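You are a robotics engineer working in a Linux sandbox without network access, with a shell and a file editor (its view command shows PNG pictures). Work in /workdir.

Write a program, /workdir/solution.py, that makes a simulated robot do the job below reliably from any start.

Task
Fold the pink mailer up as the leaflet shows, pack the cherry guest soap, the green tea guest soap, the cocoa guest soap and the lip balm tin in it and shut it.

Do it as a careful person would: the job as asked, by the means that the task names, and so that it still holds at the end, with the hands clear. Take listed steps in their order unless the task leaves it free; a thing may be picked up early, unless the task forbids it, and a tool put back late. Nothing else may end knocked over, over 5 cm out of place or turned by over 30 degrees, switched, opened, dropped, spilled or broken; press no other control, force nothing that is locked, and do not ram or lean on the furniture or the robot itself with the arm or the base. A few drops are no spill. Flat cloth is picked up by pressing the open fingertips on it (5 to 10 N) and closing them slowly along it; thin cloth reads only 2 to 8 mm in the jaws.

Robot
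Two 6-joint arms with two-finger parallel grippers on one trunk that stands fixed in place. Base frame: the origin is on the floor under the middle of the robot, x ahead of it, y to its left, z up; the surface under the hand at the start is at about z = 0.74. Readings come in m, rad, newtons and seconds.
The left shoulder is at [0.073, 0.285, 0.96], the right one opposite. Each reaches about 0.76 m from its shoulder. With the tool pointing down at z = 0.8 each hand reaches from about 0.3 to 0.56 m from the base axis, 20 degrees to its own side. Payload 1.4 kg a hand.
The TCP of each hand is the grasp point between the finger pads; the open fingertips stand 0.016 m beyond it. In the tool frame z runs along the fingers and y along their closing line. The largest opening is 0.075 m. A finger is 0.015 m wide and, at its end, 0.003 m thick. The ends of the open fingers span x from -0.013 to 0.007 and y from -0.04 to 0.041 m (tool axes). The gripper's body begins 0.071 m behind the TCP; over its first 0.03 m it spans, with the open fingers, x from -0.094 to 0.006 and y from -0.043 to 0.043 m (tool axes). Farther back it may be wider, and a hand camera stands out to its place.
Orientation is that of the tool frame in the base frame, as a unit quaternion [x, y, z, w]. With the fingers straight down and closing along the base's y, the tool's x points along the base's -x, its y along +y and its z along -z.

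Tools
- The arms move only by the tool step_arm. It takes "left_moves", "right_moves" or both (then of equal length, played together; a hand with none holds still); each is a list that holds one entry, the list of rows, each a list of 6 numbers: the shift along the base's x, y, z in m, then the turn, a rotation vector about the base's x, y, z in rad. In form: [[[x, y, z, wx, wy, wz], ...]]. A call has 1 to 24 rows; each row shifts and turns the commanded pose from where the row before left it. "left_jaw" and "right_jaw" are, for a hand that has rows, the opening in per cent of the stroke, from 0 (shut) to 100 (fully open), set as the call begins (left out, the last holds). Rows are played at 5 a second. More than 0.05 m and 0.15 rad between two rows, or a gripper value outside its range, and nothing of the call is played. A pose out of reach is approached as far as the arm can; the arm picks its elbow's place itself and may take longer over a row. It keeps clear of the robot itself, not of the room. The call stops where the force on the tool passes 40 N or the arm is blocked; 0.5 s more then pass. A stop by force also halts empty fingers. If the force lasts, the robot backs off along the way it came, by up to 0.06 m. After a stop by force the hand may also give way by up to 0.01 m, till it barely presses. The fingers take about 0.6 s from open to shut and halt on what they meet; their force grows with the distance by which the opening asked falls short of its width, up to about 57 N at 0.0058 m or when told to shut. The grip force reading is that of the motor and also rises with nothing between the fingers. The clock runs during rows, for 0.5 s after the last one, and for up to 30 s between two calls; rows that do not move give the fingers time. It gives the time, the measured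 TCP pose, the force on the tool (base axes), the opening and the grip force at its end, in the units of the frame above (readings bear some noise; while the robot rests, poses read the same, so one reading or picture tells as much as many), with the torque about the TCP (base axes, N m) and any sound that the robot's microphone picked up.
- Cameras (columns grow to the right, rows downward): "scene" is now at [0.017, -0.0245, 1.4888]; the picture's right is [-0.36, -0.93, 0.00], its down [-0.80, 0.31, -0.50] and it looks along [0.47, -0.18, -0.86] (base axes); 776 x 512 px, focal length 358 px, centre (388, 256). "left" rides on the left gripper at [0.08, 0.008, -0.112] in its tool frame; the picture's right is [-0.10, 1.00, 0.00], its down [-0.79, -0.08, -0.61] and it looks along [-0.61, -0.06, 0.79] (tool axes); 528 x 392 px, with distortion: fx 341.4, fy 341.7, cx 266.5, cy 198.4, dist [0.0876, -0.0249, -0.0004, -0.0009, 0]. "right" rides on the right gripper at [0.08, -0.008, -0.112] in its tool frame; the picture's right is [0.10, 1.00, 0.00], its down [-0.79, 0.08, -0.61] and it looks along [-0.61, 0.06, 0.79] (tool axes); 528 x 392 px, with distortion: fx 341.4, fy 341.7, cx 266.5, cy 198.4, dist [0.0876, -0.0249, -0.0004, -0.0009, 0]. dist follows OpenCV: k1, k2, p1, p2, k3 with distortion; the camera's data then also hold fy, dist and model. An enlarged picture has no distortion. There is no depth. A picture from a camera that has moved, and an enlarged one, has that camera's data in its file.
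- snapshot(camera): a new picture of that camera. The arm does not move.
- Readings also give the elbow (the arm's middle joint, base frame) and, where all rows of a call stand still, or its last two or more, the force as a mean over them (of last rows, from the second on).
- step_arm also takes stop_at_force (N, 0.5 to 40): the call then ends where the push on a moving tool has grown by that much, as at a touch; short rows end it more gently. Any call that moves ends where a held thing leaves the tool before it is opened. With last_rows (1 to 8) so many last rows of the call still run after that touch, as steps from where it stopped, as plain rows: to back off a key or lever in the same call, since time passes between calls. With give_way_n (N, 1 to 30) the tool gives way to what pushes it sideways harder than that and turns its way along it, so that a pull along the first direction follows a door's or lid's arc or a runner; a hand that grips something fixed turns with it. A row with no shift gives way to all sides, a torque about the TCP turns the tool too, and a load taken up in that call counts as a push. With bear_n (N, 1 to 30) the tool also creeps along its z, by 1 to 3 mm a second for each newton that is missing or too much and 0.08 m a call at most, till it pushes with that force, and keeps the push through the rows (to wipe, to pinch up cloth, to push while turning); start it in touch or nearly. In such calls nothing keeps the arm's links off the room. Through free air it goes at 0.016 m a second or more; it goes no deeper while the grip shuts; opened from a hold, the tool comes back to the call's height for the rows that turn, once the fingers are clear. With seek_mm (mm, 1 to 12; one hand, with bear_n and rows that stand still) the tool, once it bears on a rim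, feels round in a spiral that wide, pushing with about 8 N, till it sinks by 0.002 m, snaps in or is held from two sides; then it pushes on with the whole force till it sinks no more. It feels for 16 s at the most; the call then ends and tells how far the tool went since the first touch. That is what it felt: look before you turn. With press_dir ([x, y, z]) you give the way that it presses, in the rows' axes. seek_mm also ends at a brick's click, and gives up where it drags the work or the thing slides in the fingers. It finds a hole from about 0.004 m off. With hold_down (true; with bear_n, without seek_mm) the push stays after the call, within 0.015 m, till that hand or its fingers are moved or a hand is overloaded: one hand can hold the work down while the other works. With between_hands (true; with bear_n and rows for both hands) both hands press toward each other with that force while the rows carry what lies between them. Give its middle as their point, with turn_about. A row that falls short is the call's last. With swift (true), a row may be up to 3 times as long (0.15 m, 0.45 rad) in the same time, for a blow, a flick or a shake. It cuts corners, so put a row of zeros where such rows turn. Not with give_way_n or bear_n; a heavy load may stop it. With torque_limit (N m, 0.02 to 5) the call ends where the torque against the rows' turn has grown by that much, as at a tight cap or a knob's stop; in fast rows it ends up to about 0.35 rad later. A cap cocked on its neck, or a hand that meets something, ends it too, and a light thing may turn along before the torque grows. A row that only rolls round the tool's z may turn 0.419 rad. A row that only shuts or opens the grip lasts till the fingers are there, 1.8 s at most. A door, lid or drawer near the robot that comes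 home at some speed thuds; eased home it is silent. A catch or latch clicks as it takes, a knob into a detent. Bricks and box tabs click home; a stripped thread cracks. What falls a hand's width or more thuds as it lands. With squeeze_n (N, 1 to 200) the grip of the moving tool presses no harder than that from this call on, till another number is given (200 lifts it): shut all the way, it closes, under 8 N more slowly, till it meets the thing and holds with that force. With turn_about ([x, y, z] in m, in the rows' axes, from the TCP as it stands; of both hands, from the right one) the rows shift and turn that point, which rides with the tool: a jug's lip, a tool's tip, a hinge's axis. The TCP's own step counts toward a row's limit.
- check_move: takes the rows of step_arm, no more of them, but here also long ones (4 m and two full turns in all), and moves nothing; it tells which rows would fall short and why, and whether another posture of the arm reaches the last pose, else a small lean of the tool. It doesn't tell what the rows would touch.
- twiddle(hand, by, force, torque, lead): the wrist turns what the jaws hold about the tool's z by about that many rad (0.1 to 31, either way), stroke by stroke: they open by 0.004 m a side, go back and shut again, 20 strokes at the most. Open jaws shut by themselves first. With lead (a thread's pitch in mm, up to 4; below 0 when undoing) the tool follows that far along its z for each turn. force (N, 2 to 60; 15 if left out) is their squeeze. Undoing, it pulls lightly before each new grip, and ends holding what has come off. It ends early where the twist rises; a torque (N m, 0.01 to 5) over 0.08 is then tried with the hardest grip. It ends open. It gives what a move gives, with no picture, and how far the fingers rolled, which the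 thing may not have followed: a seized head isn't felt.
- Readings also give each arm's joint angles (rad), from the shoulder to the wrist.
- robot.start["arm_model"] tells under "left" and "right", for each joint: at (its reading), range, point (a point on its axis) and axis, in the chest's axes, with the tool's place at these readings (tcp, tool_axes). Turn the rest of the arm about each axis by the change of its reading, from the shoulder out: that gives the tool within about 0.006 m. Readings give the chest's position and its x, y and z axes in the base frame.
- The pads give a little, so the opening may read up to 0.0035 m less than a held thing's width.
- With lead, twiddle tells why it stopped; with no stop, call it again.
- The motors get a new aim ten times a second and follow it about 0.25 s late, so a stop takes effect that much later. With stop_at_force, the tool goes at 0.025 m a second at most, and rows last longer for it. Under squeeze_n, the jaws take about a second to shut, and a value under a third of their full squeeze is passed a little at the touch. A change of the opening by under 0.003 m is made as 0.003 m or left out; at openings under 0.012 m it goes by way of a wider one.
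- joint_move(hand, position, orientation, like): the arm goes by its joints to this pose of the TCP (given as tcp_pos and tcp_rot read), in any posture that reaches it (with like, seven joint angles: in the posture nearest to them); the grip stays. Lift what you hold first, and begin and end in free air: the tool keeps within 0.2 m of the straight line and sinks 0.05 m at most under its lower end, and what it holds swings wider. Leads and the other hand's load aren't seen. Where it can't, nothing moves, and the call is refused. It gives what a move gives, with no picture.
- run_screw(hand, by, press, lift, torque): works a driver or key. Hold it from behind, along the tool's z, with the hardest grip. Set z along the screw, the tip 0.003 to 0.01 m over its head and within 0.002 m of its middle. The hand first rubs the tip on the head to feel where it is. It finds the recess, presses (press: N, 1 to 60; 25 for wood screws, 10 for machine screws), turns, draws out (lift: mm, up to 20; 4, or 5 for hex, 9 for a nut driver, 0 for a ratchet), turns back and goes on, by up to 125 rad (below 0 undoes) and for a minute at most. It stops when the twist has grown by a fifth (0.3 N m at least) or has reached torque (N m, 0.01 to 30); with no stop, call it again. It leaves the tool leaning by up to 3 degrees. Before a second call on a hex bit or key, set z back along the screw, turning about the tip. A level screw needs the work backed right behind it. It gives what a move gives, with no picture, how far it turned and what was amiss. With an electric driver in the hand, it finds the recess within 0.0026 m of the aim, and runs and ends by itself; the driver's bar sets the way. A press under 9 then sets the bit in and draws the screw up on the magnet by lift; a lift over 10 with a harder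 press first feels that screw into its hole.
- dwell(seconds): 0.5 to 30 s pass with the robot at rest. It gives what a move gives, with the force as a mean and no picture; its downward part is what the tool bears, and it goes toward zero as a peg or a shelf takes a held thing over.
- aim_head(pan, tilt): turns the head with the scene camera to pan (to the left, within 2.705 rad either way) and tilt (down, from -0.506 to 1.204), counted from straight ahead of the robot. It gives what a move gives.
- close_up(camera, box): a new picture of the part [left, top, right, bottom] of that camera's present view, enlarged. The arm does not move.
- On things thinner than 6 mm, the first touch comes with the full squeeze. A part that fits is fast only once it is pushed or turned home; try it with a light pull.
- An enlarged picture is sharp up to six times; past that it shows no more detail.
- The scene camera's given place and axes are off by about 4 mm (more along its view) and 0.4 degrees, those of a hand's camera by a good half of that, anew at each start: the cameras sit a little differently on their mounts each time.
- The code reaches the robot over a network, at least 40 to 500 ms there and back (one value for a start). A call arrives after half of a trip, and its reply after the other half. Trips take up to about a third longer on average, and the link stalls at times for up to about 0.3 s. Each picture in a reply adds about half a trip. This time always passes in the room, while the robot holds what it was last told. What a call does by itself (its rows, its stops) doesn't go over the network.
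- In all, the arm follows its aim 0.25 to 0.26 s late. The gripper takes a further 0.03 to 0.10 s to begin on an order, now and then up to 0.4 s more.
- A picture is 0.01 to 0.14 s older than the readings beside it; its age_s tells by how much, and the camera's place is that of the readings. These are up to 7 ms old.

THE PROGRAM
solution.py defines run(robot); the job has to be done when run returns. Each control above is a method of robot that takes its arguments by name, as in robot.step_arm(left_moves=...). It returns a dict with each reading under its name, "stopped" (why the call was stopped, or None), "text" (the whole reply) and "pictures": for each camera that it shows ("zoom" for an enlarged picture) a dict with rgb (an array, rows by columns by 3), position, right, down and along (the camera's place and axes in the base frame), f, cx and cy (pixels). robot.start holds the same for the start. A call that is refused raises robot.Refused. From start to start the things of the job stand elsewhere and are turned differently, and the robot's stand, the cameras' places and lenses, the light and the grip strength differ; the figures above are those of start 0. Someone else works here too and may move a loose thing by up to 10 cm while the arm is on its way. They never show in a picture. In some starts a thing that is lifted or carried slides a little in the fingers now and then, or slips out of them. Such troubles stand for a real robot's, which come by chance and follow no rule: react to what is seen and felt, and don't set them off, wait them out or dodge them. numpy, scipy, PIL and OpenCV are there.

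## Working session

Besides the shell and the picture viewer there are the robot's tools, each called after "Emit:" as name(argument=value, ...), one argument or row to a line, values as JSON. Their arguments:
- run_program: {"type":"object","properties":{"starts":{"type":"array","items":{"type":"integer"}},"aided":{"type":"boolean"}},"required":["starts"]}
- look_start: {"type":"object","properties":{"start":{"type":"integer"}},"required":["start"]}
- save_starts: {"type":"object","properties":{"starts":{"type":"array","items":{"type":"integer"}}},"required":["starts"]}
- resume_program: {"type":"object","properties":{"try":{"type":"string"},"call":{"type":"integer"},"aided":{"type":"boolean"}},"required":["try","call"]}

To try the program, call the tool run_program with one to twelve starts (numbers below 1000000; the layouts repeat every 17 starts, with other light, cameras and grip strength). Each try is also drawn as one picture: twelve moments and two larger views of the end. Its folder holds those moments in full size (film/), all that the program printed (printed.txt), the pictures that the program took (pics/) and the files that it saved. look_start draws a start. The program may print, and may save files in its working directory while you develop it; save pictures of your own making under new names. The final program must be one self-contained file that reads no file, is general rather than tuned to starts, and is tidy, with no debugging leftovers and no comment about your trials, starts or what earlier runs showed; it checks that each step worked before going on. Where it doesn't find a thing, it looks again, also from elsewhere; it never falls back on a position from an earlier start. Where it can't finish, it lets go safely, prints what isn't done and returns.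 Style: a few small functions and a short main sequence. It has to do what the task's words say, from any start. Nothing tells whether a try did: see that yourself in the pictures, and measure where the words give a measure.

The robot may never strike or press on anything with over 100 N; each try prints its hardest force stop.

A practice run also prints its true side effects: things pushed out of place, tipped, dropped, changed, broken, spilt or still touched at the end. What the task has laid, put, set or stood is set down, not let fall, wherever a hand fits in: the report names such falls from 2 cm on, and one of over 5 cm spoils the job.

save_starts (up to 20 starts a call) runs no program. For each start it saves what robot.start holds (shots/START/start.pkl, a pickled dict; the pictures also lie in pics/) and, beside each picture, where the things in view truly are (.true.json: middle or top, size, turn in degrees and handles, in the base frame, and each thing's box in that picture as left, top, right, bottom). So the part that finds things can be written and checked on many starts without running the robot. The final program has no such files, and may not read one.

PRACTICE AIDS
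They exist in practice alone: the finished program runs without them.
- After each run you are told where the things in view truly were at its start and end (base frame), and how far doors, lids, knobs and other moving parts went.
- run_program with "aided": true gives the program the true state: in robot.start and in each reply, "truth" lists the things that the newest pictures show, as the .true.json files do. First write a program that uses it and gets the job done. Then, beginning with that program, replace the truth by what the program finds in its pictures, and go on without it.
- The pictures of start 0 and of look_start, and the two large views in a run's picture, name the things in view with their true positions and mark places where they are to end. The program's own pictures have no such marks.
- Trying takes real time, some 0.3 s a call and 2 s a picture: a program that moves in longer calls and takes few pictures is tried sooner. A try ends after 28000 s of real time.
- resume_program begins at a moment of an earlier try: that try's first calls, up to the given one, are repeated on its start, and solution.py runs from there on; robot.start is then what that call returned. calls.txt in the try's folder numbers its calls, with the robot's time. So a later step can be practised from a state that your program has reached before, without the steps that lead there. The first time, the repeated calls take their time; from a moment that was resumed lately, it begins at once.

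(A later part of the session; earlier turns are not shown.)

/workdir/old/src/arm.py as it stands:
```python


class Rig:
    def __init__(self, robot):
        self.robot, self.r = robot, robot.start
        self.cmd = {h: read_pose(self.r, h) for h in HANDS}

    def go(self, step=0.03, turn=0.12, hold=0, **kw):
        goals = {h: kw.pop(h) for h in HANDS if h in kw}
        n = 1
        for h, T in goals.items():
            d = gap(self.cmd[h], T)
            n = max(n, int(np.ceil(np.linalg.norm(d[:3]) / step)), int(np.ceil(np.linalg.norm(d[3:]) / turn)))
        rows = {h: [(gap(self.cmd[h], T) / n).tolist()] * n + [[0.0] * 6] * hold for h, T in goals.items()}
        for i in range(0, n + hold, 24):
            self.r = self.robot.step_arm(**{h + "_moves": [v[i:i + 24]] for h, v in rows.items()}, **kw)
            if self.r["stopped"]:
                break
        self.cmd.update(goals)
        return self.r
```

```bash
cd /workdir && cat dev.py
```

```text
import glob,pickle,os,copy,time
for _f in sorted(glob.glob('/workdir/src/*.py')): exec(compile(open(_f).read(),_f,'exec'))
np.set_printoptions(precision=1,suppress=True,linewidth=200)
NM={'F':'front','B':'back','LID':'lid','T':'tuck','lo':'left outer','lt':'left top','li':'left inner','ro':'right outer','rt':'right top','ri':'right inner','lfe':'left front ear','rfe':'right front ear','lbe':'left back ear','rbe':'right back ear','lw':'left wing','rw':'right wing'}
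SN={v:k for k,v in NM.items()}
def tname(n):
    n=n[12:].replace(' wall','').replace('lid wing','wing'); return 'tuck' if 'tuck' in n else n
def sn(a): return np.sin(np.radians(a))
def cs(a): return np.cos(np.radians(a))
def long(a): return {NM.get(k,k):v for k,v in a.items()}
class Spy:
    def __init__(s,robot,n): s.robot,s.n,s.start,s.Refused=robot,n,robot.start,robot.Refused
    def __getattr__(s,k):
        def f(**kw):
            s.n+=1
            return getattr(s.robot,k)(**kw)
        return f
class Dev(Rig):
    def __init__(s,robot,start,resume=None):
        Rig.__init__(s,Spy(robot,resume[1] if resume else 0)); s.log=open('log.txt','w'); s.states={}; s.last=None
        cal=pickle.load(open(f'/workdir/cal_{start}.pkl','rb'))
        for h in SIDE: e=cal[h][:17].copy(); e[12:15]*=1e3; s.arms[h].errors=e
        if resume:
            st=pickle.load(open(f'/workdir/runs/{resume[0]}/states.pkl','rb')); s.states={k:v for k,v in st.items() if k<=resume[1]}
            arms,s.M,s.cam,s.angles,s.clutter=copy.deepcopy(s.states[max(s.states)])
            for h in SIDE: s.arms[h].__dict__.update(arms[h])
        else: s.cam={k:v for k,v in robot.start['pictures']['scene'].items() if k!='rgb'}
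        s.truth(robot.start)
    def truth(s,r):
        s.seen={}
        for t in r.get('truth') or []:
            if t['name']=='pink mailer':
                s.mt=(t['centre'],t['yaw'],t['tilt'])
                if not getattr(s,'frozen',0) and t['tilt']<3: s.M=pose([*np.array(t['centre'][:2])*1e3,740],rot(Z,t['yaw']+90))
            elif 'now' in t: s.seen[tname(t['name'])]=t['now']
            elif 'board' in t['name']: s.clutter[t['name']]=prism([(-40,-100),(40,-100),(40,100),(-40,100)],0,26)@inv(pose([*np.array(t['centre'][:2])*1e3,740],rot(Z,t['yaw'])))
        s.changed={k:v for k,v in s.seen.items() if abs(v-s.angles.get(k,0))>.4}
        s.angles.update(s.changed)
    def at(s,h): return (inv(s.M)@s.arms[h].tip())[:3,3]
    def note(s,tag='',hands=()):
        o=f"{s.robot.n} {tag} "+' '.join(f"{h[0]}{s.at(h)} P{s.arms[h].push()@s.M[:3,:3]}"+(f" w{s.arms[h].opening:.1f}/{s.reply[h+'_finger_force']:.0f}" if s.arms[h].opening>1 else '') for h in hands)
        o+=' '+' '.join(f'{SN.get(k,k)}={v:g}' for k,v in s.changed.items())
        if s.last!=getattr(s,'mt',None): o+=f' M{s.mt}'; s.last=s.mt
        if hands:
            if s.reply['stopped']: o+=f" STOP {s.reply['stopped'][:260]}"
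            for k,v in s.reply.items():
                if 'sound' in k or 'micro' in k or 'reach' in k or 'heard' in k: o+=f' [{k}: {v}]'
        print(o,file=s.log,flush=True)
        s.states[s.robot.n]=copy.deepcopy(({h:vars(a) for h,a in s.arms.items()},s.M,s.cam,s.angles,s.clutter)); pickle.dump(s.states,open('states.pkl','wb'))
    def play(s,paths,tag='',**kw):
        ok=Rig.play(s,paths,**kw); s.truth(s.reply); s.note(tag,list(paths))
        if any('out of reach' in k for k in s.reply): raise Exception('reach')
        return ok
    def q(s,h,p,R): return s.arms[h].solve(s.M@pose(p,R))
    def mv(s,h,p,R,tag='',F=(0,0,0),**kw):
        return s.go(h,s.arms[h].leaning(s.q(h,p,R),s.M[:3,:3]@F),tag=tag,**kw)
    def fly(s,h,p,R,jaw=None): s.travel(h,s.q(h,p,R),jaw)
    def press(s,h,F,tag='press',q=None,**kw):
        a=s.arms[h]; s.go(h,a.leaning(a.q if q is None else q,s.M[:3,:3]@F),tag=tag,**kw)
    def servo(s,h,p,R,tag='',n=1,cap=12,**kw):
        a=s.arms[h]
        for i in range(n):
            s.go(h,s.q(h,p,R)+(a.aim-a.q)*(1 if i else .9),tag=tag,**kw)
            if norm(a.push())>cap: return False
            if norm(s.at(h)-p)<1.5: break
        return True
    def hold(s,h,p,R,N=20,jaw=0,up=30):
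        s.fly(h,(*p,up),R,jaw); s.mv(h,(*p,6),R); s.mv(h,(*p,0),R,F=[0,0,-5]); s.press(h,[0,0,-N])
    def look(s,p=(0,0,30),half=130):
        c=s.cam; q=(apply(s.M,p)-np.array(c['position'])*1e3)@np.array([c['right'],c['down'],c['along']]).T; x,y=q[:2]/q[2]*c['f']+[c['cx'],c['cy']]; k=half/q[2]*c['f']
        s.truth(s.robot.close_up(camera='scene',box=[int(max(x-1.5*k,0)),int(max(y-k,0)),int(min(x+1.5*k,776)),int(min(y+k,512))])); s.note('look')
    def snap(s,c='scene'): s.truth(s.robot.snapshot(camera=c)); s.note('snap')
    def pt(s,name,p,**kw): return apply(frames(np.eye(4),{**s.angles,**long(kw)})[NM.get(name,name)],p)
    def pick(s,h,keys,pref=None,opening=0,other=True,skip=(),cands=None):
        "keys: (tip, angles[, turn])"
        R=ANY_WAY if cands is None else np.array(cands)
        sc=np.zeros(len(R)) if pref is None else pref(R)
        idx=np.nonzero(sc>-50)[0]; m=np.full((len(idx),5),999.)
        for k in keys:
            P=k[0](R[idx]) if callable(k[0]) else k[0]
            m=np.minimum(m,s.room(h,s.q(h,P,(k[2] if len(k)>2 else np.eye(3))@R[idx]),opening,long(k[1]),[NM.get(k,k) for k in skip],other))
        v=np.minimum(m/[12,25,15,12,30],1).min(1)*10+sc[idx]+np.minimum(m/[30,50,30,30,60],1).sum(1)*.3
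        i=v.argmax(); B=R[idx[i]]
        print('   pick',h,f'lean {np.degrees(np.arccos(-B[2,2])):.0f} toward {np.degrees(np.arctan2(B[1,2],B[0,2])):.0f} x-az {np.degrees(np.arctan2(B[1,0],B[0,0])):.0f}',m[i],file=s.log,flush=True)
        return B
    def pinch(s,h,A,d,R0,tilt,w=63,N=22,S=12,look=False,slide=8):
        "A: tip place of inner finger (2d), d: unit direction toward the edge"
        d=np.array([*d,0.]); ax=np.cross(d,Z); A=np.array([*A,3.]); arm=s.arms[h]
        def at(a,w,dz=0): Rt=rot(ax,a); return A+Rt@d*w/2+[0,0,dz],Rt@R0
        s.fly(h,*at(-2.5,w,30),jaw=75); s.servo(h,*at(-2.5,w,10),n=3)
        s.mv(h,*at(-2.5,w,0),F=[0,0,-6]); s.mv(h,*at(-2.5,w,0),F=[0,0,-N])
        s.go(h,jaw=w-slide,rest=3,squeeze_n=200); s.go(h,jaw=0,rest=4,squeeze_n=S)
        w2=arm.opening; A=A+d*(w-w2-2); side=np.sign(R0[:,1]@d)
        for a in np.linspace(0,tilt,4)[1:]:
            s.go(h,arm.leaning(s.q(h,*at(a,w2+2)),[0,0,-N],[0,-side*w2/2,0],s.M[:3,:3]@ax*150),tag=f'tilt{a:.0f}',turn=.1)
        if look: s.look(at(0,w)[0],90)
        s.mv(h,*at(tilt,w2,3),'open',jaw=75,rest=2); 
        p,R=at(tilt,w2,10); s.mv(h,p-R[:,2]*25,R,'off')
TWO=[rot(Z,y)@rot(Y,l)@DOWN for y in range(0,360,15) for l in range(-50,51,10)]

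def drag(s,h,P,R,goal,N=8):
    s.hold(h,P,R,N=N,jaw=75); a=s.arms[h]; T=a.tip(); D=goal@inv(s.M); d=gap(s.M,goal); way=[]
    for f in np.linspace(0,1,5)[1:]:
        Mi=pose(s.M[:3,3]+f*d[:3],spin(f*d[3:])@s.M[:3,:3]); way.append(a.leaning(a.solve(Mi@inv(s.M)@T),np.r_[d[:2]/norm(d[:2])*N*.45*(f<1),-N]))
    s.go(h,*way,tag='drag',step=15)
def arc(s,h,hold,R,panel,P,angs,Rad,T,N,ff=.5,tag='',off=np.zeros(3),**kw):
    a=s.arms[h]; b=s.arms[OTHER[h]]; name=NM.get(panel,panel); par,at,ax,_=PANELS[name]; A=[];B=[]
    for an,r,t in zip(angs,np.broadcast_to(Rad,len(angs)),np.broadcast_to(T,len(angs))):
        p=s.pt(panel,P,**{panel:an}); c=s.pt(par,[*at,1.5]); w=frames(np.eye(4),s.angles)[par][:3,:3]@ax
        rad=p-c; rad-=w*(rad@w); rad/=norm(rad); F=s.M[:3,:3]@(-r*rad+t*np.cross(w,rad))
        A.append(a.leaning(s.q(h,p+off,R),F,R.T@-off)); B.append(b.leaning(hold,[*(-ff*F[:2]),-N]))
    return s.play({h:A,OTHER[h]:B},tag=tag or f'arc{angs[-1]}',**kw)
Dev.drag=drag; Dev.arc=arc

def pinch(s,h,E,d,R0,tilt,N,S,Rp,L=63,M=250,steps=(10,20,30,38),inset=8):
    "E: point on the edge (2d), d: outward unit direction"
    d=np.array([*d,0.]); ax=np.cross(d,Z); arm=s.arms[h]; side=np.sign(R0[:,1]@d); W=s.M[:3,:3]; name=None
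    A=np.array([*E,3.])-d*(L+inset)
    def at(a,w,dz=0): Rt=rot(ax,a); return A+Rt@d*w/2+[0,0,dz],Rt@R0
    s.fly(h,*at(-2.5,75,25),jaw=75); s.servo(h,*at(-2.5,75,9),n=3)
    s.go(h,arm.leaning(s.q(h,*at(-2.5,75)),[0,0,-6],[0,-side*18,0]))
    w=L+inset
    s.go(h,arm.leaning(s.q(h,*at(-2.5,w)),[0,0,-N],[0,-side*24,0]),arm.leaning(s.q(h,*at(-2.5,w)),[0,0,-N]-W@d*Rp,[0,-side*30,0]),rest=1)
    s.go(h,jaw=0,rest=5,squeeze_n=S,tag=f'N{N} S{S} R{Rp}')
    for a in steps:
        s.go(h,arm.leaning(s.q(h,*at(a,w)),[0,0,-N]-W@d*Rp,[0,-side*w/2,0],W@ax*M*min(1,a/25)),tag=f'tilt{a:.0f}',turn=.06)
        if arm.opening<40: break
    s.go(h,s.q(h,*at(a,w,3)),jaw=75,rest=1); p,R=at(a,w,10); s.mv(h,p-R[:,2]*20,R,'off')
Dev.pinch=pinch

HOLDS=np.array([tool(y,l,t) for l in range(0,51,10) for t in range(0,360 if l else 1,20) for y in range(0,360,30)])
def lean_many(h,q,F):
    fr=chain(h,q); sg=SIDE[h]
    J=np.stack([np.cross(f[:,:3,:3]@ax,fr[6][:,:3,3]-f[:,:3,3]) for f,ax in zip(fr,(-sg*Z,Y,Y,Y,-sg*X,-sg*Z))],1)
    return J@np.array(F,float)/STIFFNESS
def holder(s,h,spots,keys,N=15,skip=(),opening=0):
    "keys: (q of the other arm, its opening, angles)"
    a=s.arms[h]; b=s.arms[OTHER[h]]; t0=time.time()
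    P=np.array([(*p[:2],3.) for p in spots]); cost=np.repeat([p[2] if len(p)>2 else 0 for p in spots],len(HOLDS))
    T=pose(P[:,None],HOLDS[None]).reshape(-1,4,4); q=a.solve(s.M@T)
    dq=lean_many(h,q,[0,0,-N]); lag=abs(dq[:,3:5]).max(1)
    ok=(np.minimum(q-LOW,HIGH-q).min(1)>.12)&(np.minimum(q+dq-LOW,HIGH-q-dq).min(1)>.08)&(lag<.135); T,q,dq,lag,cost=T[ok],q[ok],dq[ok],lag[ok],cost[ok]
    m=np.full((len(q),5),999.); B=a.balls(q,opening); C=spheres(h,q+dq,opening)
    for qo,op,ang in keys:
        m=np.minimum(m,s.room(h,q,opening,long(ang),skip,False)); m[:,4]=np.minimum(m[:,4],np.minimum(arm_gap(B,b.balls(qo,op))+5,arm_gap(C,spheres(b.hand,qo,op))))
    v=np.minimum(m/[15,25,12,10,35],1).min(1)*10+np.minimum(m/[30,50,30,30,60],1).sum(1)*.3-lag*5-cost
    i=v.argmax(); R=T[i,:3,:3]
    print('   holder',h,T[i,:2,3],f'lean {np.degrees(np.arccos(-R[2,2])):.0f} toward {np.degrees(np.arctan2(R[1,2],R[0,2])):.0f} lag {lag[i]:.2f}',m[i],f'{time.time()-t0:.1f}s',file=s.log,flush=True)
    return T[i,:2,3],R
def hold(s,h,p,R,N=15,jaw=0,up=25):
    a=s.arms[h]; s.fly(h,(*p,up),R,jaw); s.go(h,s.q(h,(*p,9),R)+(a.aim-a.q)*.5)
    s.go(h,a.leaning(s.q(h,(*p,2),R),[0,0,-4]),step=4,turn=.02); s.press(h,[0,0,-N],step=8,turn=.06); return a.q
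Dev.holder=holder; Dev.hold=hold

class Walk:
    def __init__(k,g,h,E,d,R0,w=40):
        k.g,k.h,k.E,k.d,k.R0,k.w=g,h,np.array([*E,1.]),np.array([*d,0.]),R0,w; side=np.sign(R0[:,1]@k.d)
        k.S=np.array([6,side*w/2,0]); k.L=np.array([-6,side*w/2,0]); k.ax=np.cross(k.d,Z)
    def ori(k,psi,gam,lam): R0=k.R0; return rot(k.ax,-lam)@rot(np.cross(R0[:,0],Z),-gam)@rot(np.cross(R0[:,0],-k.d),-psi)@R0
    def q(k,p,R,pt): return k.g.q(k.h,p-R@pt,R)
    def step(k,p,R,F,tag,pt,hq=None,N=15,**kw):
        g=k.g; arm=g.arms[k.h]; F=g.M[:3,:3]@np.array(F,float); P={k.h:[arm.leaning(k.q(p,R,pt),F,pt)]}
        if hq is not None: P[OTHER[k.h]]=[g.arms[OTHER[k.h]].leaning(hq,[*(-.4*F[:2]),-N])]
        g.play(P,tag=tag,**{'step':6,'turn':.08,**kw})
        T=inv(g.M)@arm.tip(); print('      S',apply(T,k.S),'L',apply(T,k.L),file=g.log)
    def run(k,Rad=4,lift=10,lam=32,hq=None,N=15,gam=25):
        g,h,E,d,L=k.g,k.h,k.E,k.d,k.L; arm=g.arms[h]; R=k.ori(7,0,6)
        g.servo(h,E+d*8+[0,0,10]-R@L,R,n=2)
        g.go(h,arm.leaning(k.q(E+d*6-Z,R,L),[0,0,-3],L),step=4,turn=.02)
        k.step(E-Z,R,-d*Rad-2*Z,'butt',L,hq,N,rest=1)
        k.step(E+lift*Z,R,-d*Rad+.5*Z,'lift',L,hq,N)
        k.step(E+lift*Z,k.ori(7,gam,6),-d*Rad+.5*Z,'roll',L,hq,N)
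        k.step(E+(lift-3)*Z,k.ori(0,gam,lam),-d*Rad+.5*Z,'lean',L,hq,N)

class Fake:
    Refused=Exception
    def __init__(s,n):
        s.start=pickle.load(open(f'/workdir/shots/{n}/start.pkl','rb'))
        import json; j=json.load(open(f'/workdir/shots/{n}/pics/000_scene.true.json')); s.start['truth']=j if isinstance(j,list) else j.get('things',j)
def offline(n):
    import sys; os.makedirs('/tmp/off',exist_ok=True); os.chdir('/tmp/off')
    g=Dev(Fake(n),14); g.log=sys.stdout
    for a in g.arms.values(): a.errors[:]=0
    return g

def trial(k,hq,N,Rad=5,lift=8,psi=7,gam=25,lam0=6,lam=30,psi2=-3,sg=1,turn=.14,pre=0):
    "sg=1: L leads and S drops; -1: S leads and L drops"
    g,h,E,d=k.g,k.h,k.E,k.d; arm=g.arms[h]; o=g.arms[OTHER[h]]; A,B=(k.L,k.S)[::sg]; W=g.M[:3,:3]
    ori=lambda p,ga,l:k.ori(sg*p,sg*ga,l)
    lean=lambda p,R,F,pt:arm.leaning(k.q(p,R,pt),W@np.array(F,float),pt)
    R=ori(psi,pre,lam0); log=g.log; g.log=open('detail.txt','a')
    g.go(h,k.q(E+d*10+10*Z,R,A))
    g.go(h,lean(E+d*7-Z,R,[0,0,-3],A),step=4,turn=.02)
    H=o.leaning(hq,[*(.4*Rad*(W@d)[:2]),-N])
    g.play({h:[lean(E-Z,R,-d*Rad-2*Z,A)],o.hand:[H]},step=8,turn=.06); z0=apply(inv(g.M)@arm.tip(),A)
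    F=-d*Rad+.5*Z; top=E+lift*Z
    way=[lean(top,R,F+3*Z,A),lean(top,ori(psi,gam,lam0),F+2*Z,A),lean(top,ori(psi2,gam,lam),F*.6+2*Z,A)]
    g.go(h,*way,turn=turn); b1=g.angles.get('back',0); p1=apply(inv(g.M)@arm.tip(),B)
    g.go(h,lean(E+2*Z,ori(psi2,gam,lam),-d*3,B),step=10); b2=g.angles.get('back',0); p2=apply(inv(g.M)@arm.tip(),B)
    g.go(h,k.q(E+d*20+8*Z,ori(psi2,gam,lam),B))
    g.log=log; print(f'R{Rad} lift{lift} psi{psi} gam{gam} lam0={lam0} sg{sg} pre{pre}: butt',z0,'walk',b1,p1,'under',b2,p2,'rest',g.angles.get('back',0),g.angles.get('front',0),g.mt,file=log,flush=True)

def pinch2(s,h,E,d,R0,N,S,L=60,inset=7,M=70,steps=(10,25,40,55),fly=True):
    d=np.array([*d,0.]); ax=np.cross(d,Z); arm=s.arms[h]; side=np.sign(R0[:,1]@d); W=s.M[:3,:3]
    A=np.array([*E,3.])-d*(L+inset); w=L+inset
    def at(a,w,dz=0): Rt=rot(ax,a); return A+Rt@d*w/2+[0,0,dz],Rt@R0
    if fly: s.fly(h,*at(-2.5,75,25),jaw=75)
    s.servo(h,*at(-2.5,75,9),n=2)
    s.go(h,arm.leaning(s.q(h,*at(-2.5,75,-1)),[0,0,-5]),step=4,turn=.02)
    s.go(h,arm.leaning(s.q(h,*at(-2.5,75)),[0,0,-N],[0,-side*24,0]),step=8,turn=.06)
    s.go(h,arm.leaning(s.q(h,*at(-2.5,w)),[0,0,-N],[0,-side*24,0]),jaw=0,rest=6,squeeze_n=S,tag=f'N{N} S{S}')
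    for a in steps:
        r=L*np.array([cs(a),sn(a)])+[inset,0]; t=np.degrees(np.arctan2(r[1],r[0]))
        s.go(h,arm.leaning(s.q(h,*at(t,norm(r))),[0,0,-N],[0,-side*w/2,0],W@ax*M*min(1,a/25)),tag=f'tilt{a:.0f}',turn=.08)
        if arm.opening<40: break
    s.go(h,s.q(h,*at(t,w,3)),jaw=75,rest=1,squeeze_n=200); p,R=at(t,w,10); s.mv(h,p-R[:,2]*30,R,'off')
Dev.pinch2=pinch2

def cam(k,hq,N,Rad=3,psi=8,gam=30,lam0=9,lam=32,psi2=-3,sg=1,turn=.08,Fz=2,pan='back',lift=0):
    g,h,E,d=k.g,k.h,k.E*[1,1,0],k.d; arm=g.arms[h]; o=g.arms[OTHER[h]]; A,B=(k.L,k.S)[::sg]; W=g.M[:3,:3]
    ori=lambda p,ga,l:k.ori(sg*p,sg*ga,l)
    lean=lambda p,R,F,pt:arm.leaning(k.q(p,R,pt),W@np.array(F,float),pt)
    R=ori(psi,0,lam0); log=g.log; g.log=open('detail.txt','a')
    g.go(h,k.q(E+d*14+8*Z,R,A),jaw=k.w)
    g.go(h,lean(E+d*9-Z,R,[0,0,-3],A),step=5,turn=.03)
    H=o.leaning(hq,[*(.4*Rad*(W@d)[:2]),-N]); F=-d*(Rad+.4*Fz)-Fz*Z
    g.play({h:[lean(E-Z,R,F,A)],o.hand:[H]},step=8,turn=.06); T=inv(g.M)@arm.tip(); z0=apply(T,A); P=apply(T,B)
    st=lambda:f"{g.angles.get(pan,0):.1f}/{g.angles.get('front' if pan=='back' else pan.replace('outer','inner'),0):.1f}"
    up=lift*Z
    way=[lean(P+up,R,F*[1,1,-.5],B)] if lift else []
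    way+=[lean(P+up,ori(psi,gam*.7,lam0),F,B),lean(P+up,ori(psi2,gam,lam),F,B)]
    g.go(h,*way,turn=turn); b1=st(); p1=apply(inv(g.M)@arm.tip(),B)
    g.go(h,lean(E-d*6,ori(psi2,gam,lam+8),-d*3.5-Z,B),step=8); b2=st(); p2=apply(inv(g.M)@arm.tip(),B)
    g.go(h,k.q(E+d*15+6*Z,ori(psi2,gam,lam-10),B))
    r=st()
    g.go(h,k.q(E-d*12+25*Z,ori(0,0,15),B)); g.go(h,lean(E-d*12+Z,ori(0,0,15),[0,0,-4],B),step=8); g.go(h,k.q(E+25*Z,ori(0,0,15),B))
    g.log=log; print(f'R{Rad} psi{psi} gam{gam} lam0={lam0} sg{sg} lift{lift} turn{turn}: butt',z0,'cam',b1,p1,'up',b2,p2,'rest',r,'flat',st(),file=log,flush=True)

def enter(k,hq,N,Rad=5.5,psi=8,gam=28,lam0=9,lam=34,sg=1,lam2=40):
    g,h,E,d=k.g,k.h,k.E*[1,1,0],k.d; arm=g.arms[h]; o=g.arms[OTHER[h]]; A,B=(k.L,k.S)[::sg]; W=g.M[:3,:3]
    ori=lambda p,ga,l:k.ori(sg*p,sg*ga,l)
    lean=lambda p,R,F,pt:arm.leaning(k.q(p,R,pt),W@np.array(F,float),pt)
    R=ori(psi,0,lam0)
    g.travel(h,k.q(E+d*12+25*Z,R,A),jaw=75); g.go(h,k.q(E+d*12+8*Z,R,A)+(arm.aim-arm.q)*.5)
    g.go(h,lean(E+d*9-Z,R,[0,0,-3],A),step=5,turn=.03)
    H=o.leaning(hq,[*(.4*Rad*(W@d)[:2]),-N]); F=-d*(Rad+.8)-2*Z
    g.play({h:[lean(E-Z,R,F,A)],o.hand:[H]},step=8,turn=.06,tag='butt'); P=apply(inv(g.M)@arm.tip(),B)
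    g.go(h,lean(P,ori(psi,gam*.7,lam0),F,B),lean(P,ori(-3,gam,lam),F,B),lean(P,ori(0,gam,lam2),F*.8,B),turn=.11,tag='cam')
def swung(p,b,f): return apply(about([64,0,1.5],rot(Y,b))@frames(np.eye(4),{'front':f})['front'],p)
def park(g,h,**kw): g.travel(h,joints(h,pose([330,330*SIDE[h],920],tool(0))),**kw)
def leave(g,h,up=30,**kw):
    a=g.arms[h]; g.go(h,a.q,a.solve(pose(up*Z)@a.tip()),tag='leave',**kw)

def part(g,name,st): st=long(st); return frames(st.get('floor',g.M),{**g.angles,**st})[NM.get(name,name)]
def carry(g,h,name,G,states,F=(0,0,0),T=(0,0,0),pt=(0,0,0)):
    a=g.arms[h]; W=g.M[:3,:3]
    return [a.leaning(a.solve(part(g,name,st)@G),W@np.array(F,float),pt,W@np.array(T,float)) for st in states]
def tipped(M,b,at=-64): return M@about([at,0,0],rot(Y,b))
def rolled(M,b,at): return M@about([0,at,0],rot(X,b))
def grip(p,ang,flip):
    "hand pose in the flat drawing: pointing along azimuth ang in the card's plane"
    z=rot(Z,ang)@X; y=Z*flip; return pose([*p,1.5],np.c_[np.cross(y,z),y,z])

GOOD=np.array([14,25,12,10,30.])
def worry(m): 
    x=np.maximum(1-m/GOOD,0); return (x*x*8+x*2).sum(-1)+np.maximum(1-m/(2.5*GOOD),0).sum(-1)*.3
FING=np.array([(x,y*s_,z) for z,xs,y in ((0,(-6,6),3),(-10,(-14,6),4),(-20,(-23,6),5.5),(-30,(-31,6),7),(-42,(-41,6),11)) for x in xs for s_ in (1,-1)],float)
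def key(g,panel,P,st,also=(),cost=None,back=0,Rs=ANY_WAY,face=-1):
    "the closed fingers under a panel"
    T=part(g,panel,st); W=g.M[:3,:3]; R=W@Rs; Rl=T[:3,:3].T@R; pts=np.array([*P,0])+FING@Rl.transpose(0,2,1)
    ins=np.min([(pts[...,:2]@PRISMS[NM.get(n,n)][:8,:2].T+PRISMS[NM.get(n,n)][:8,3]).max(-1) for n in (panel,*also)],0)<2
    t=np.where(ins,-face*pts[...,2],-99).max(1)+back
    tip=np.c_[np.tile(P,(len(R),1)),face*t+(3 if face>0 else 0)]
    c=np.where(-face*Rl[:,2,2]>-.72,0,np.inf)+t/40+(0 if cost is None else cost(Rs))
    return dict(T=pose(apply(T,tip),R),c=c,st=long(st),n=-face*T[:3,2])
def sweep(g,h,keys,opening=0,other=False,skip=(),K=150,wd=1.5):
    a=g.arms[h]; best=None; t0=time.time()
    for k in keys:
        q=a.solve(k['T']); ok=(np.minimum(q-LOW,HIGH-q).min(1)>.08)&np.isfinite(k['c']); q=q[ok]; idx=np.nonzero(ok)[0]
        m=g.room(h,q,k.get('w',opening),k['st'],[NM.get(n,n) for n in k.get('skip',skip)],other); c=worry(m)+k['c'][ok]
        if best is not None:
            D=(q*q).sum(1)[:,None]+(pq*pq).sum(1)-2*q@pq.T; D=D*wd+best; frm=D.argmin(1); c=c+D.min(1)
        else: frm=np.zeros(len(q),int)
        top=np.argsort(c)[:K*4]; best,pq=c[top],q[top]; k.update(q=pq,frm=frm[top],m=m[top],idx=idx[top])
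    i=0; out=[]
    for k in keys[::-1]:
        R=g.M[:3,:3].T@k['T'][k['idx'][i],:3,:3]; out.append((k['q'][i],f"lean {np.degrees(np.arccos(-R[2,2])):.0f} to {np.degrees(np.arctan2(R[1,2],R[0,2])):.0f} x{np.degrees(np.arctan2(R[1,0],R[0,0])):.0f} {k['m'][i]}")); i=k['frm'][i]
    print(f'   sweep {h} cost {best[0]:.1f} {time.time()-t0:.1f}s',*['\n       '+o[1] for o in out[::-1]],file=g.log,flush=True)
    return [o[0] for o in out[::-1]],best[0]
def back_keys(g,h,B0):
    s=SIDE[h]; wn=h+' wing'; ks=[key(g,'lid',(195,s*175),{'B':B0},(wn,),back=0)]
    ks=[key(g,'lid',(195,s*v),{'B':B,'LID':L},(wn,),back=bk) for B,L,v,bk in ((B0,0,125,8),(B0+12,6,115,0),(50,13,108,0),(72,13,98,0),(92,13,85,0),(108,13,78,0))]
    return ks

def ear_keys(g,h,end,st={}):
    s=SIDE[h]; n=f'{h} {end} ear'; sg=1 if end=='back' else -1
    return [key(g,n,(sg*(64+hh),s*(99.8+r)),{**st,n:e},back=bk) for e,hh,r,bk in ((0,32,44,9),(0,32,44,0),(35,34,44,0),(70,36,42,0),(105,36,40,0))]
def ear_keys(g,h,end,st={}):
    s=SIDE[h]; n=f'{h} {end} ear'; sg=1 if end=='back' else -1; B0=g.angles['back']; e0=g.angles.get(n,0)
    return [key(g,n,(sg*(64+hh),s*(99.8+r)),{**st,n:e,**({'B':B} if sg>0 else {})},back=bk) for e,hh,r,bk,B in ((e0,28,44,10,B0),(e0,28,44,0,B0),(25,24,44,0,88),(55,24,44,0,92),(85,28,42,0,90),(120,30,40,0,85))]
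def side_R(g,h,lam,pitch,yaw=0): return rot(X,-SIDE[h]*lam)@rot(Y,-pitch)@tool(yaw)
def flap(h,a,b1,b2=None): return {h+' outer':a,h+' top':b1,h+' inner':b1 if b2 is None else b2}
def moved(k,d): return dict(k,T=pose(np.array(d,float))@k['T'])
def sideq(g,o,u,v,z,lam=0,w=0,F=(0,0),pitch=22):
    s=SIDE[o]; R=side_R(g,o,lam,pitch*(1-lam/50)); pt=np.array([0,-s*w/2,0]); q=g.q(o,np.array([u,s*v,z])-R@pt,R)
    return g.arms[o].leaning(q,g.M[:3,:3]@[0,s*F[0],F[1]],pt)
def choose_grip(g,h,name,Gs,states,skip=(),w=40,back=50,other=True,cost=0):
    a=g.arms[h]; Gs=np.array(Gs); sk=[NM.get(n,n) for n in (name,*skip)]
    T0=part(g,name,states[0])@Gs; m=g.room(h,a.solve(T0@pose([0,0,-back])),w,long(states[0]),(),other); m=np.minimum(m,g.room(h,a.solve(T0),w,long(states[0]),sk,other))
    for st in states: m=np.minimum(m,g.room(h,a.solve(part(g,name,st)@Gs),3,long(st),sk,other))
    c=worry(m)+cost; i=c.argmin(); print('   grip',h,name,Gs[i,:2,3],f'ang {np.degrees(np.arctan2(Gs[i,1,2],Gs[i,0,2])):.0f} flip {Gs[i,2,1]:.0f} cost {c[i]:.1f}',m[i],file=g.log,flush=True)
    return Gs[i]
def take(g,h,name,G,st={},w=40,back=50):
    a=g.arms[h]; T=part(g,name,st)@G
    g.travel(h,a.solve(T@pose([0,0,-back])),jaw=w); g.go(h,a.solve(T),step=20); g.go(h,jaw=0,rest=2,squeeze_n=200,tag='grip')
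def drop(g,h,w=30,back=55):
    a=g.arms[h]; g.go(h,a.q); g.go(h,jaw=w,rest=1); g.go(h,a.solve(a.tip()@pose([0,0,-back])),tag='let go')

def sync(g):
    g.frozen=0; g.truth(g.reply); g.frozen=1
def held(g,h,name='F'): return inv(part(g,name,{}))@g.arms[h].tip()
def ears(g,o,G):
    h=OTHER[o]; arm=g.arms[o]
    g.go(h,*carry(g,h,'F',G,[{'F':88}],F=[0,0,-9]),tag='press')
    for end in ('front','back'):
        ks=ear_keys(g,o,end); qs,c=sweep(g,o,ks,other=True)
        g.travel(o,arm.solve(arm.tip(qs[0])@pose([0,0,-35])),jaw=0); g.go(o,qs[0])
        g.go(o,*[arm.leaning(q,k['n']*2) for q,k in zip(qs[2:],ks[2:])],step=20,tag=end)
        g.go(o,arm.solve(pose([0,0,45])@arm.tip()@pose([0,0,-25])),tag='off')
def lift_flap(g,o,G):
    h=OTHER[o]; arm=g.arms[o]; s=SIDE[o]; c=o[0]
    up={'floor':g.M@about([0,-s*237,0],rot(X,s*8)),'F':62}
    g.go(h,*carry(g,h,'F',G,[{'F':62}],F=[0,0,-2]),*carry(g,h,'F',G,[up]),tag='roll')
    n=c+'i'; P=(-42,s*215); al=(c+'o',c+'t'); cost=lambda R:abs(R[:,0,1])*1.5
    k0=key(g,n,P,up,al,cost,back=6)
    ks=[moved(k0,g.M[:3,:3]@[0,s*38,0]),k0,key(g,n,P,{'F':62,**flap(o,14,0)},al,cost)]+[key(g,n,(-42,s*v),{'F':F,**flap(o,a,3)},al,cost) for a,v,F in ((35,212,62),(55,208,65),(75,205,72))]
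    qs,_=sweep(g,o,ks,other=True,skip=(c+'fe',c+'be'))
    g.angles['floor']=up['floor']; g.travel(o,qs[0],jaw=0); del g.angles['floor']; g.go(o,qs[1])
    g.play({h:carry(g,h,'F',G,[{'F':62}],F=[0,0,-9]),o:[arm.leaning(qs[2],ks[2]['n']*1.5)]},step=10,tag='down')
    for q,k in zip(qs[3:],ks[3:]):
        g.play({h:carry(g,h,'F',G,[{'F':k['st']['front']}],F=-k['n']@g.M[:3,:3]*[1,1,0]*1.5+[0,0,-9]),o:[arm.leaning(q,k['n']*1.5)]},step=15,tag='up')

def pkey(g,P,st,normal,Rs=ANY_WAY,cost=0):
    "closed fingertips at P (box frame), pushing along normal"
    R=g.M[:3,:3]@Rs; d=Rs[:,:,2]@normal
    return dict(T=pose(apply(g.M,P),R),c=np.where(d>-.1,0,np.inf)+cost,st=long(st),n=g.M[:3,:3]@normal)
def back_ear_keys(g,h):
    s=SIDE[h]; n=f'{h} back ear'; B0=g.angles['back']; ks=[key(g,n,(92,s*143.8),{n:g.angles.get(n,0),'B':B0},back=10)]
    for u,v,B in ((68,142,75),(48,135,75),(42,115,65),(42,82,58)):
        d=np.array([u-64,38.5]); nn=d@[-sn(B),cs(B)]; e=np.degrees(np.arctan2(nn,v-99.8)); st={n:e,'B':B}
        ks.append(pkey(g,(u,s*v,40),st,g.M[:3,:3].T@part(g,n,st)[:3,2]))
    return ks
def ears(g,o,G):
    h=OTHER[o]; arm=g.arms[o]
    g.go(h,*carry(g,h,'F',G,[{'F':72}],F=[0,0,-9]),tag='press')
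    for end in ('front','back'):
        ks=ear_keys(g,o,end) if end=='front' else back_ear_keys(g,o); qs,c=sweep(g,o,ks,other=True)
        g.travel(o,arm.solve(arm.tip(qs[0])@pose([0,0,-35])),jaw=0); g.go(o,qs[0])
        g.go(o,*[arm.leaning(q,k['n']*2) for q,k in zip(qs[1:],ks[1:])],step=20,tag=end)
        g.go(o,arm.solve(pose([0,0,45])@arm.tip()@pose([0,0,-25])),tag='off')
def lift_flap(g,o,G):
    h=OTHER[o]; arm=g.arms[o]; s=SIDE[o]; c=o[0]
    up={'floor':g.M@about([0,-s*103,0],rot(X,s*13)),'F':62}
    g.go(h,*carry(g,h,'F',G,[{'F':62}],F=[0,0,-2]),*carry(g,h,'F',G,[up],F=[0,0,-3],T=[s*100,0,0]),tag='roll')
    n=c+'i'; al=(c+'o',c+'t'); cost=lambda R:abs(R[:,0,1])*1.5
    ks=[key(g,n,(-42,s*v),{'F':F,**flap(o,a,3)},al,cost) for a,v,F in ((17,210,62),(35,212,62),(55,208,65),(75,205,72))]
    qs,_=sweep(g,o,ks,other=True,skip=(c+'fe',c+'be'))
    g.angles['floor']=up['floor']; g.travel(o,arm.solve(arm.tip(qs[0])@pose([0,0,-45])),jaw=0); del g.angles['floor']; g.go(o,qs[0])
    g.go(h,*carry(g,h,'F',G,[{'F':62}],F=[0,0,-9]),step=15,tag='down')
    for q,k in zip(qs[1:],ks[1:]):
        g.play({h:carry(g,h,'F',G,[{'F':k['st']['front']}],F=-k['n']@g.M[:3,:3]*[1,1,0]*1.5+[0,0,-9]),o:[arm.leaning(q,k['n']*1.5)]},step=15,tag='up')

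def rollq(g,o,v,z,pitch,lam=0,w=75,F=(0,0),uf=-65.5,chk=True):
    s=SIDE[o]; R=rot(X,-s*lam)@rot(Y,-pitch)@tool(-90*s); pt=np.array([0,s*w/2,0])
    q=g.q(o,np.array([uf+(w if w else 37.5)*cs(pitch),s*v,z])-R@pt,R)
    if chk: print('    ',v,z,g.room(o,q,w,skip=[NM[o[0]+k] for k in ('o','t','i','fe','be')]+['front']),file=g.log)
    return g.arms[o].leaning(q,g.M[:3,:3]@[0,s*F[0],F[1]],pt)
def glide(g,h,q,n=4):
    a=g.arms[h]; A=a.tip(a.aim); d=gap(A,a.tip(q))
    return [a.solve(pose(A[:3,3]+f*d[:3],spin(f*d[3:])@A[:3,:3])) for f in np.linspace(0,1,n+1)[1:]]

def rollq(g,o,u,v,z,az,pitch,lam=0,w=75,F=(0,0),chk=True):
    "az: 0 = straddling the side wall, 90 = second finger toward the front; (u,v,z) is the rolling fingertip"
    s=SIDE[o]; R=rot(X,-s*lam)@rot(Y,-pitch)@tool(s*az); pt=np.array([0,-s*w/2,0])
    if u is None: u=-64+w*abs(R[0,1])+6*abs(R[0,0])
    q=g.q(o,np.array([u,s*v,z])-R@pt,R)
    if chk: print('    ',round(u),v,z,'2nd',np.array([u,s*v,z])-2*R@pt,g.room(o,q,w,skip=[NM[o[0]+k] for k in ('o','t','i','fe','be')]+['front']),file=g.log)
    return g.arms[o].leaning(q,g.M[:3,:3]@[0,s*F[0],F[1]],pt)
```

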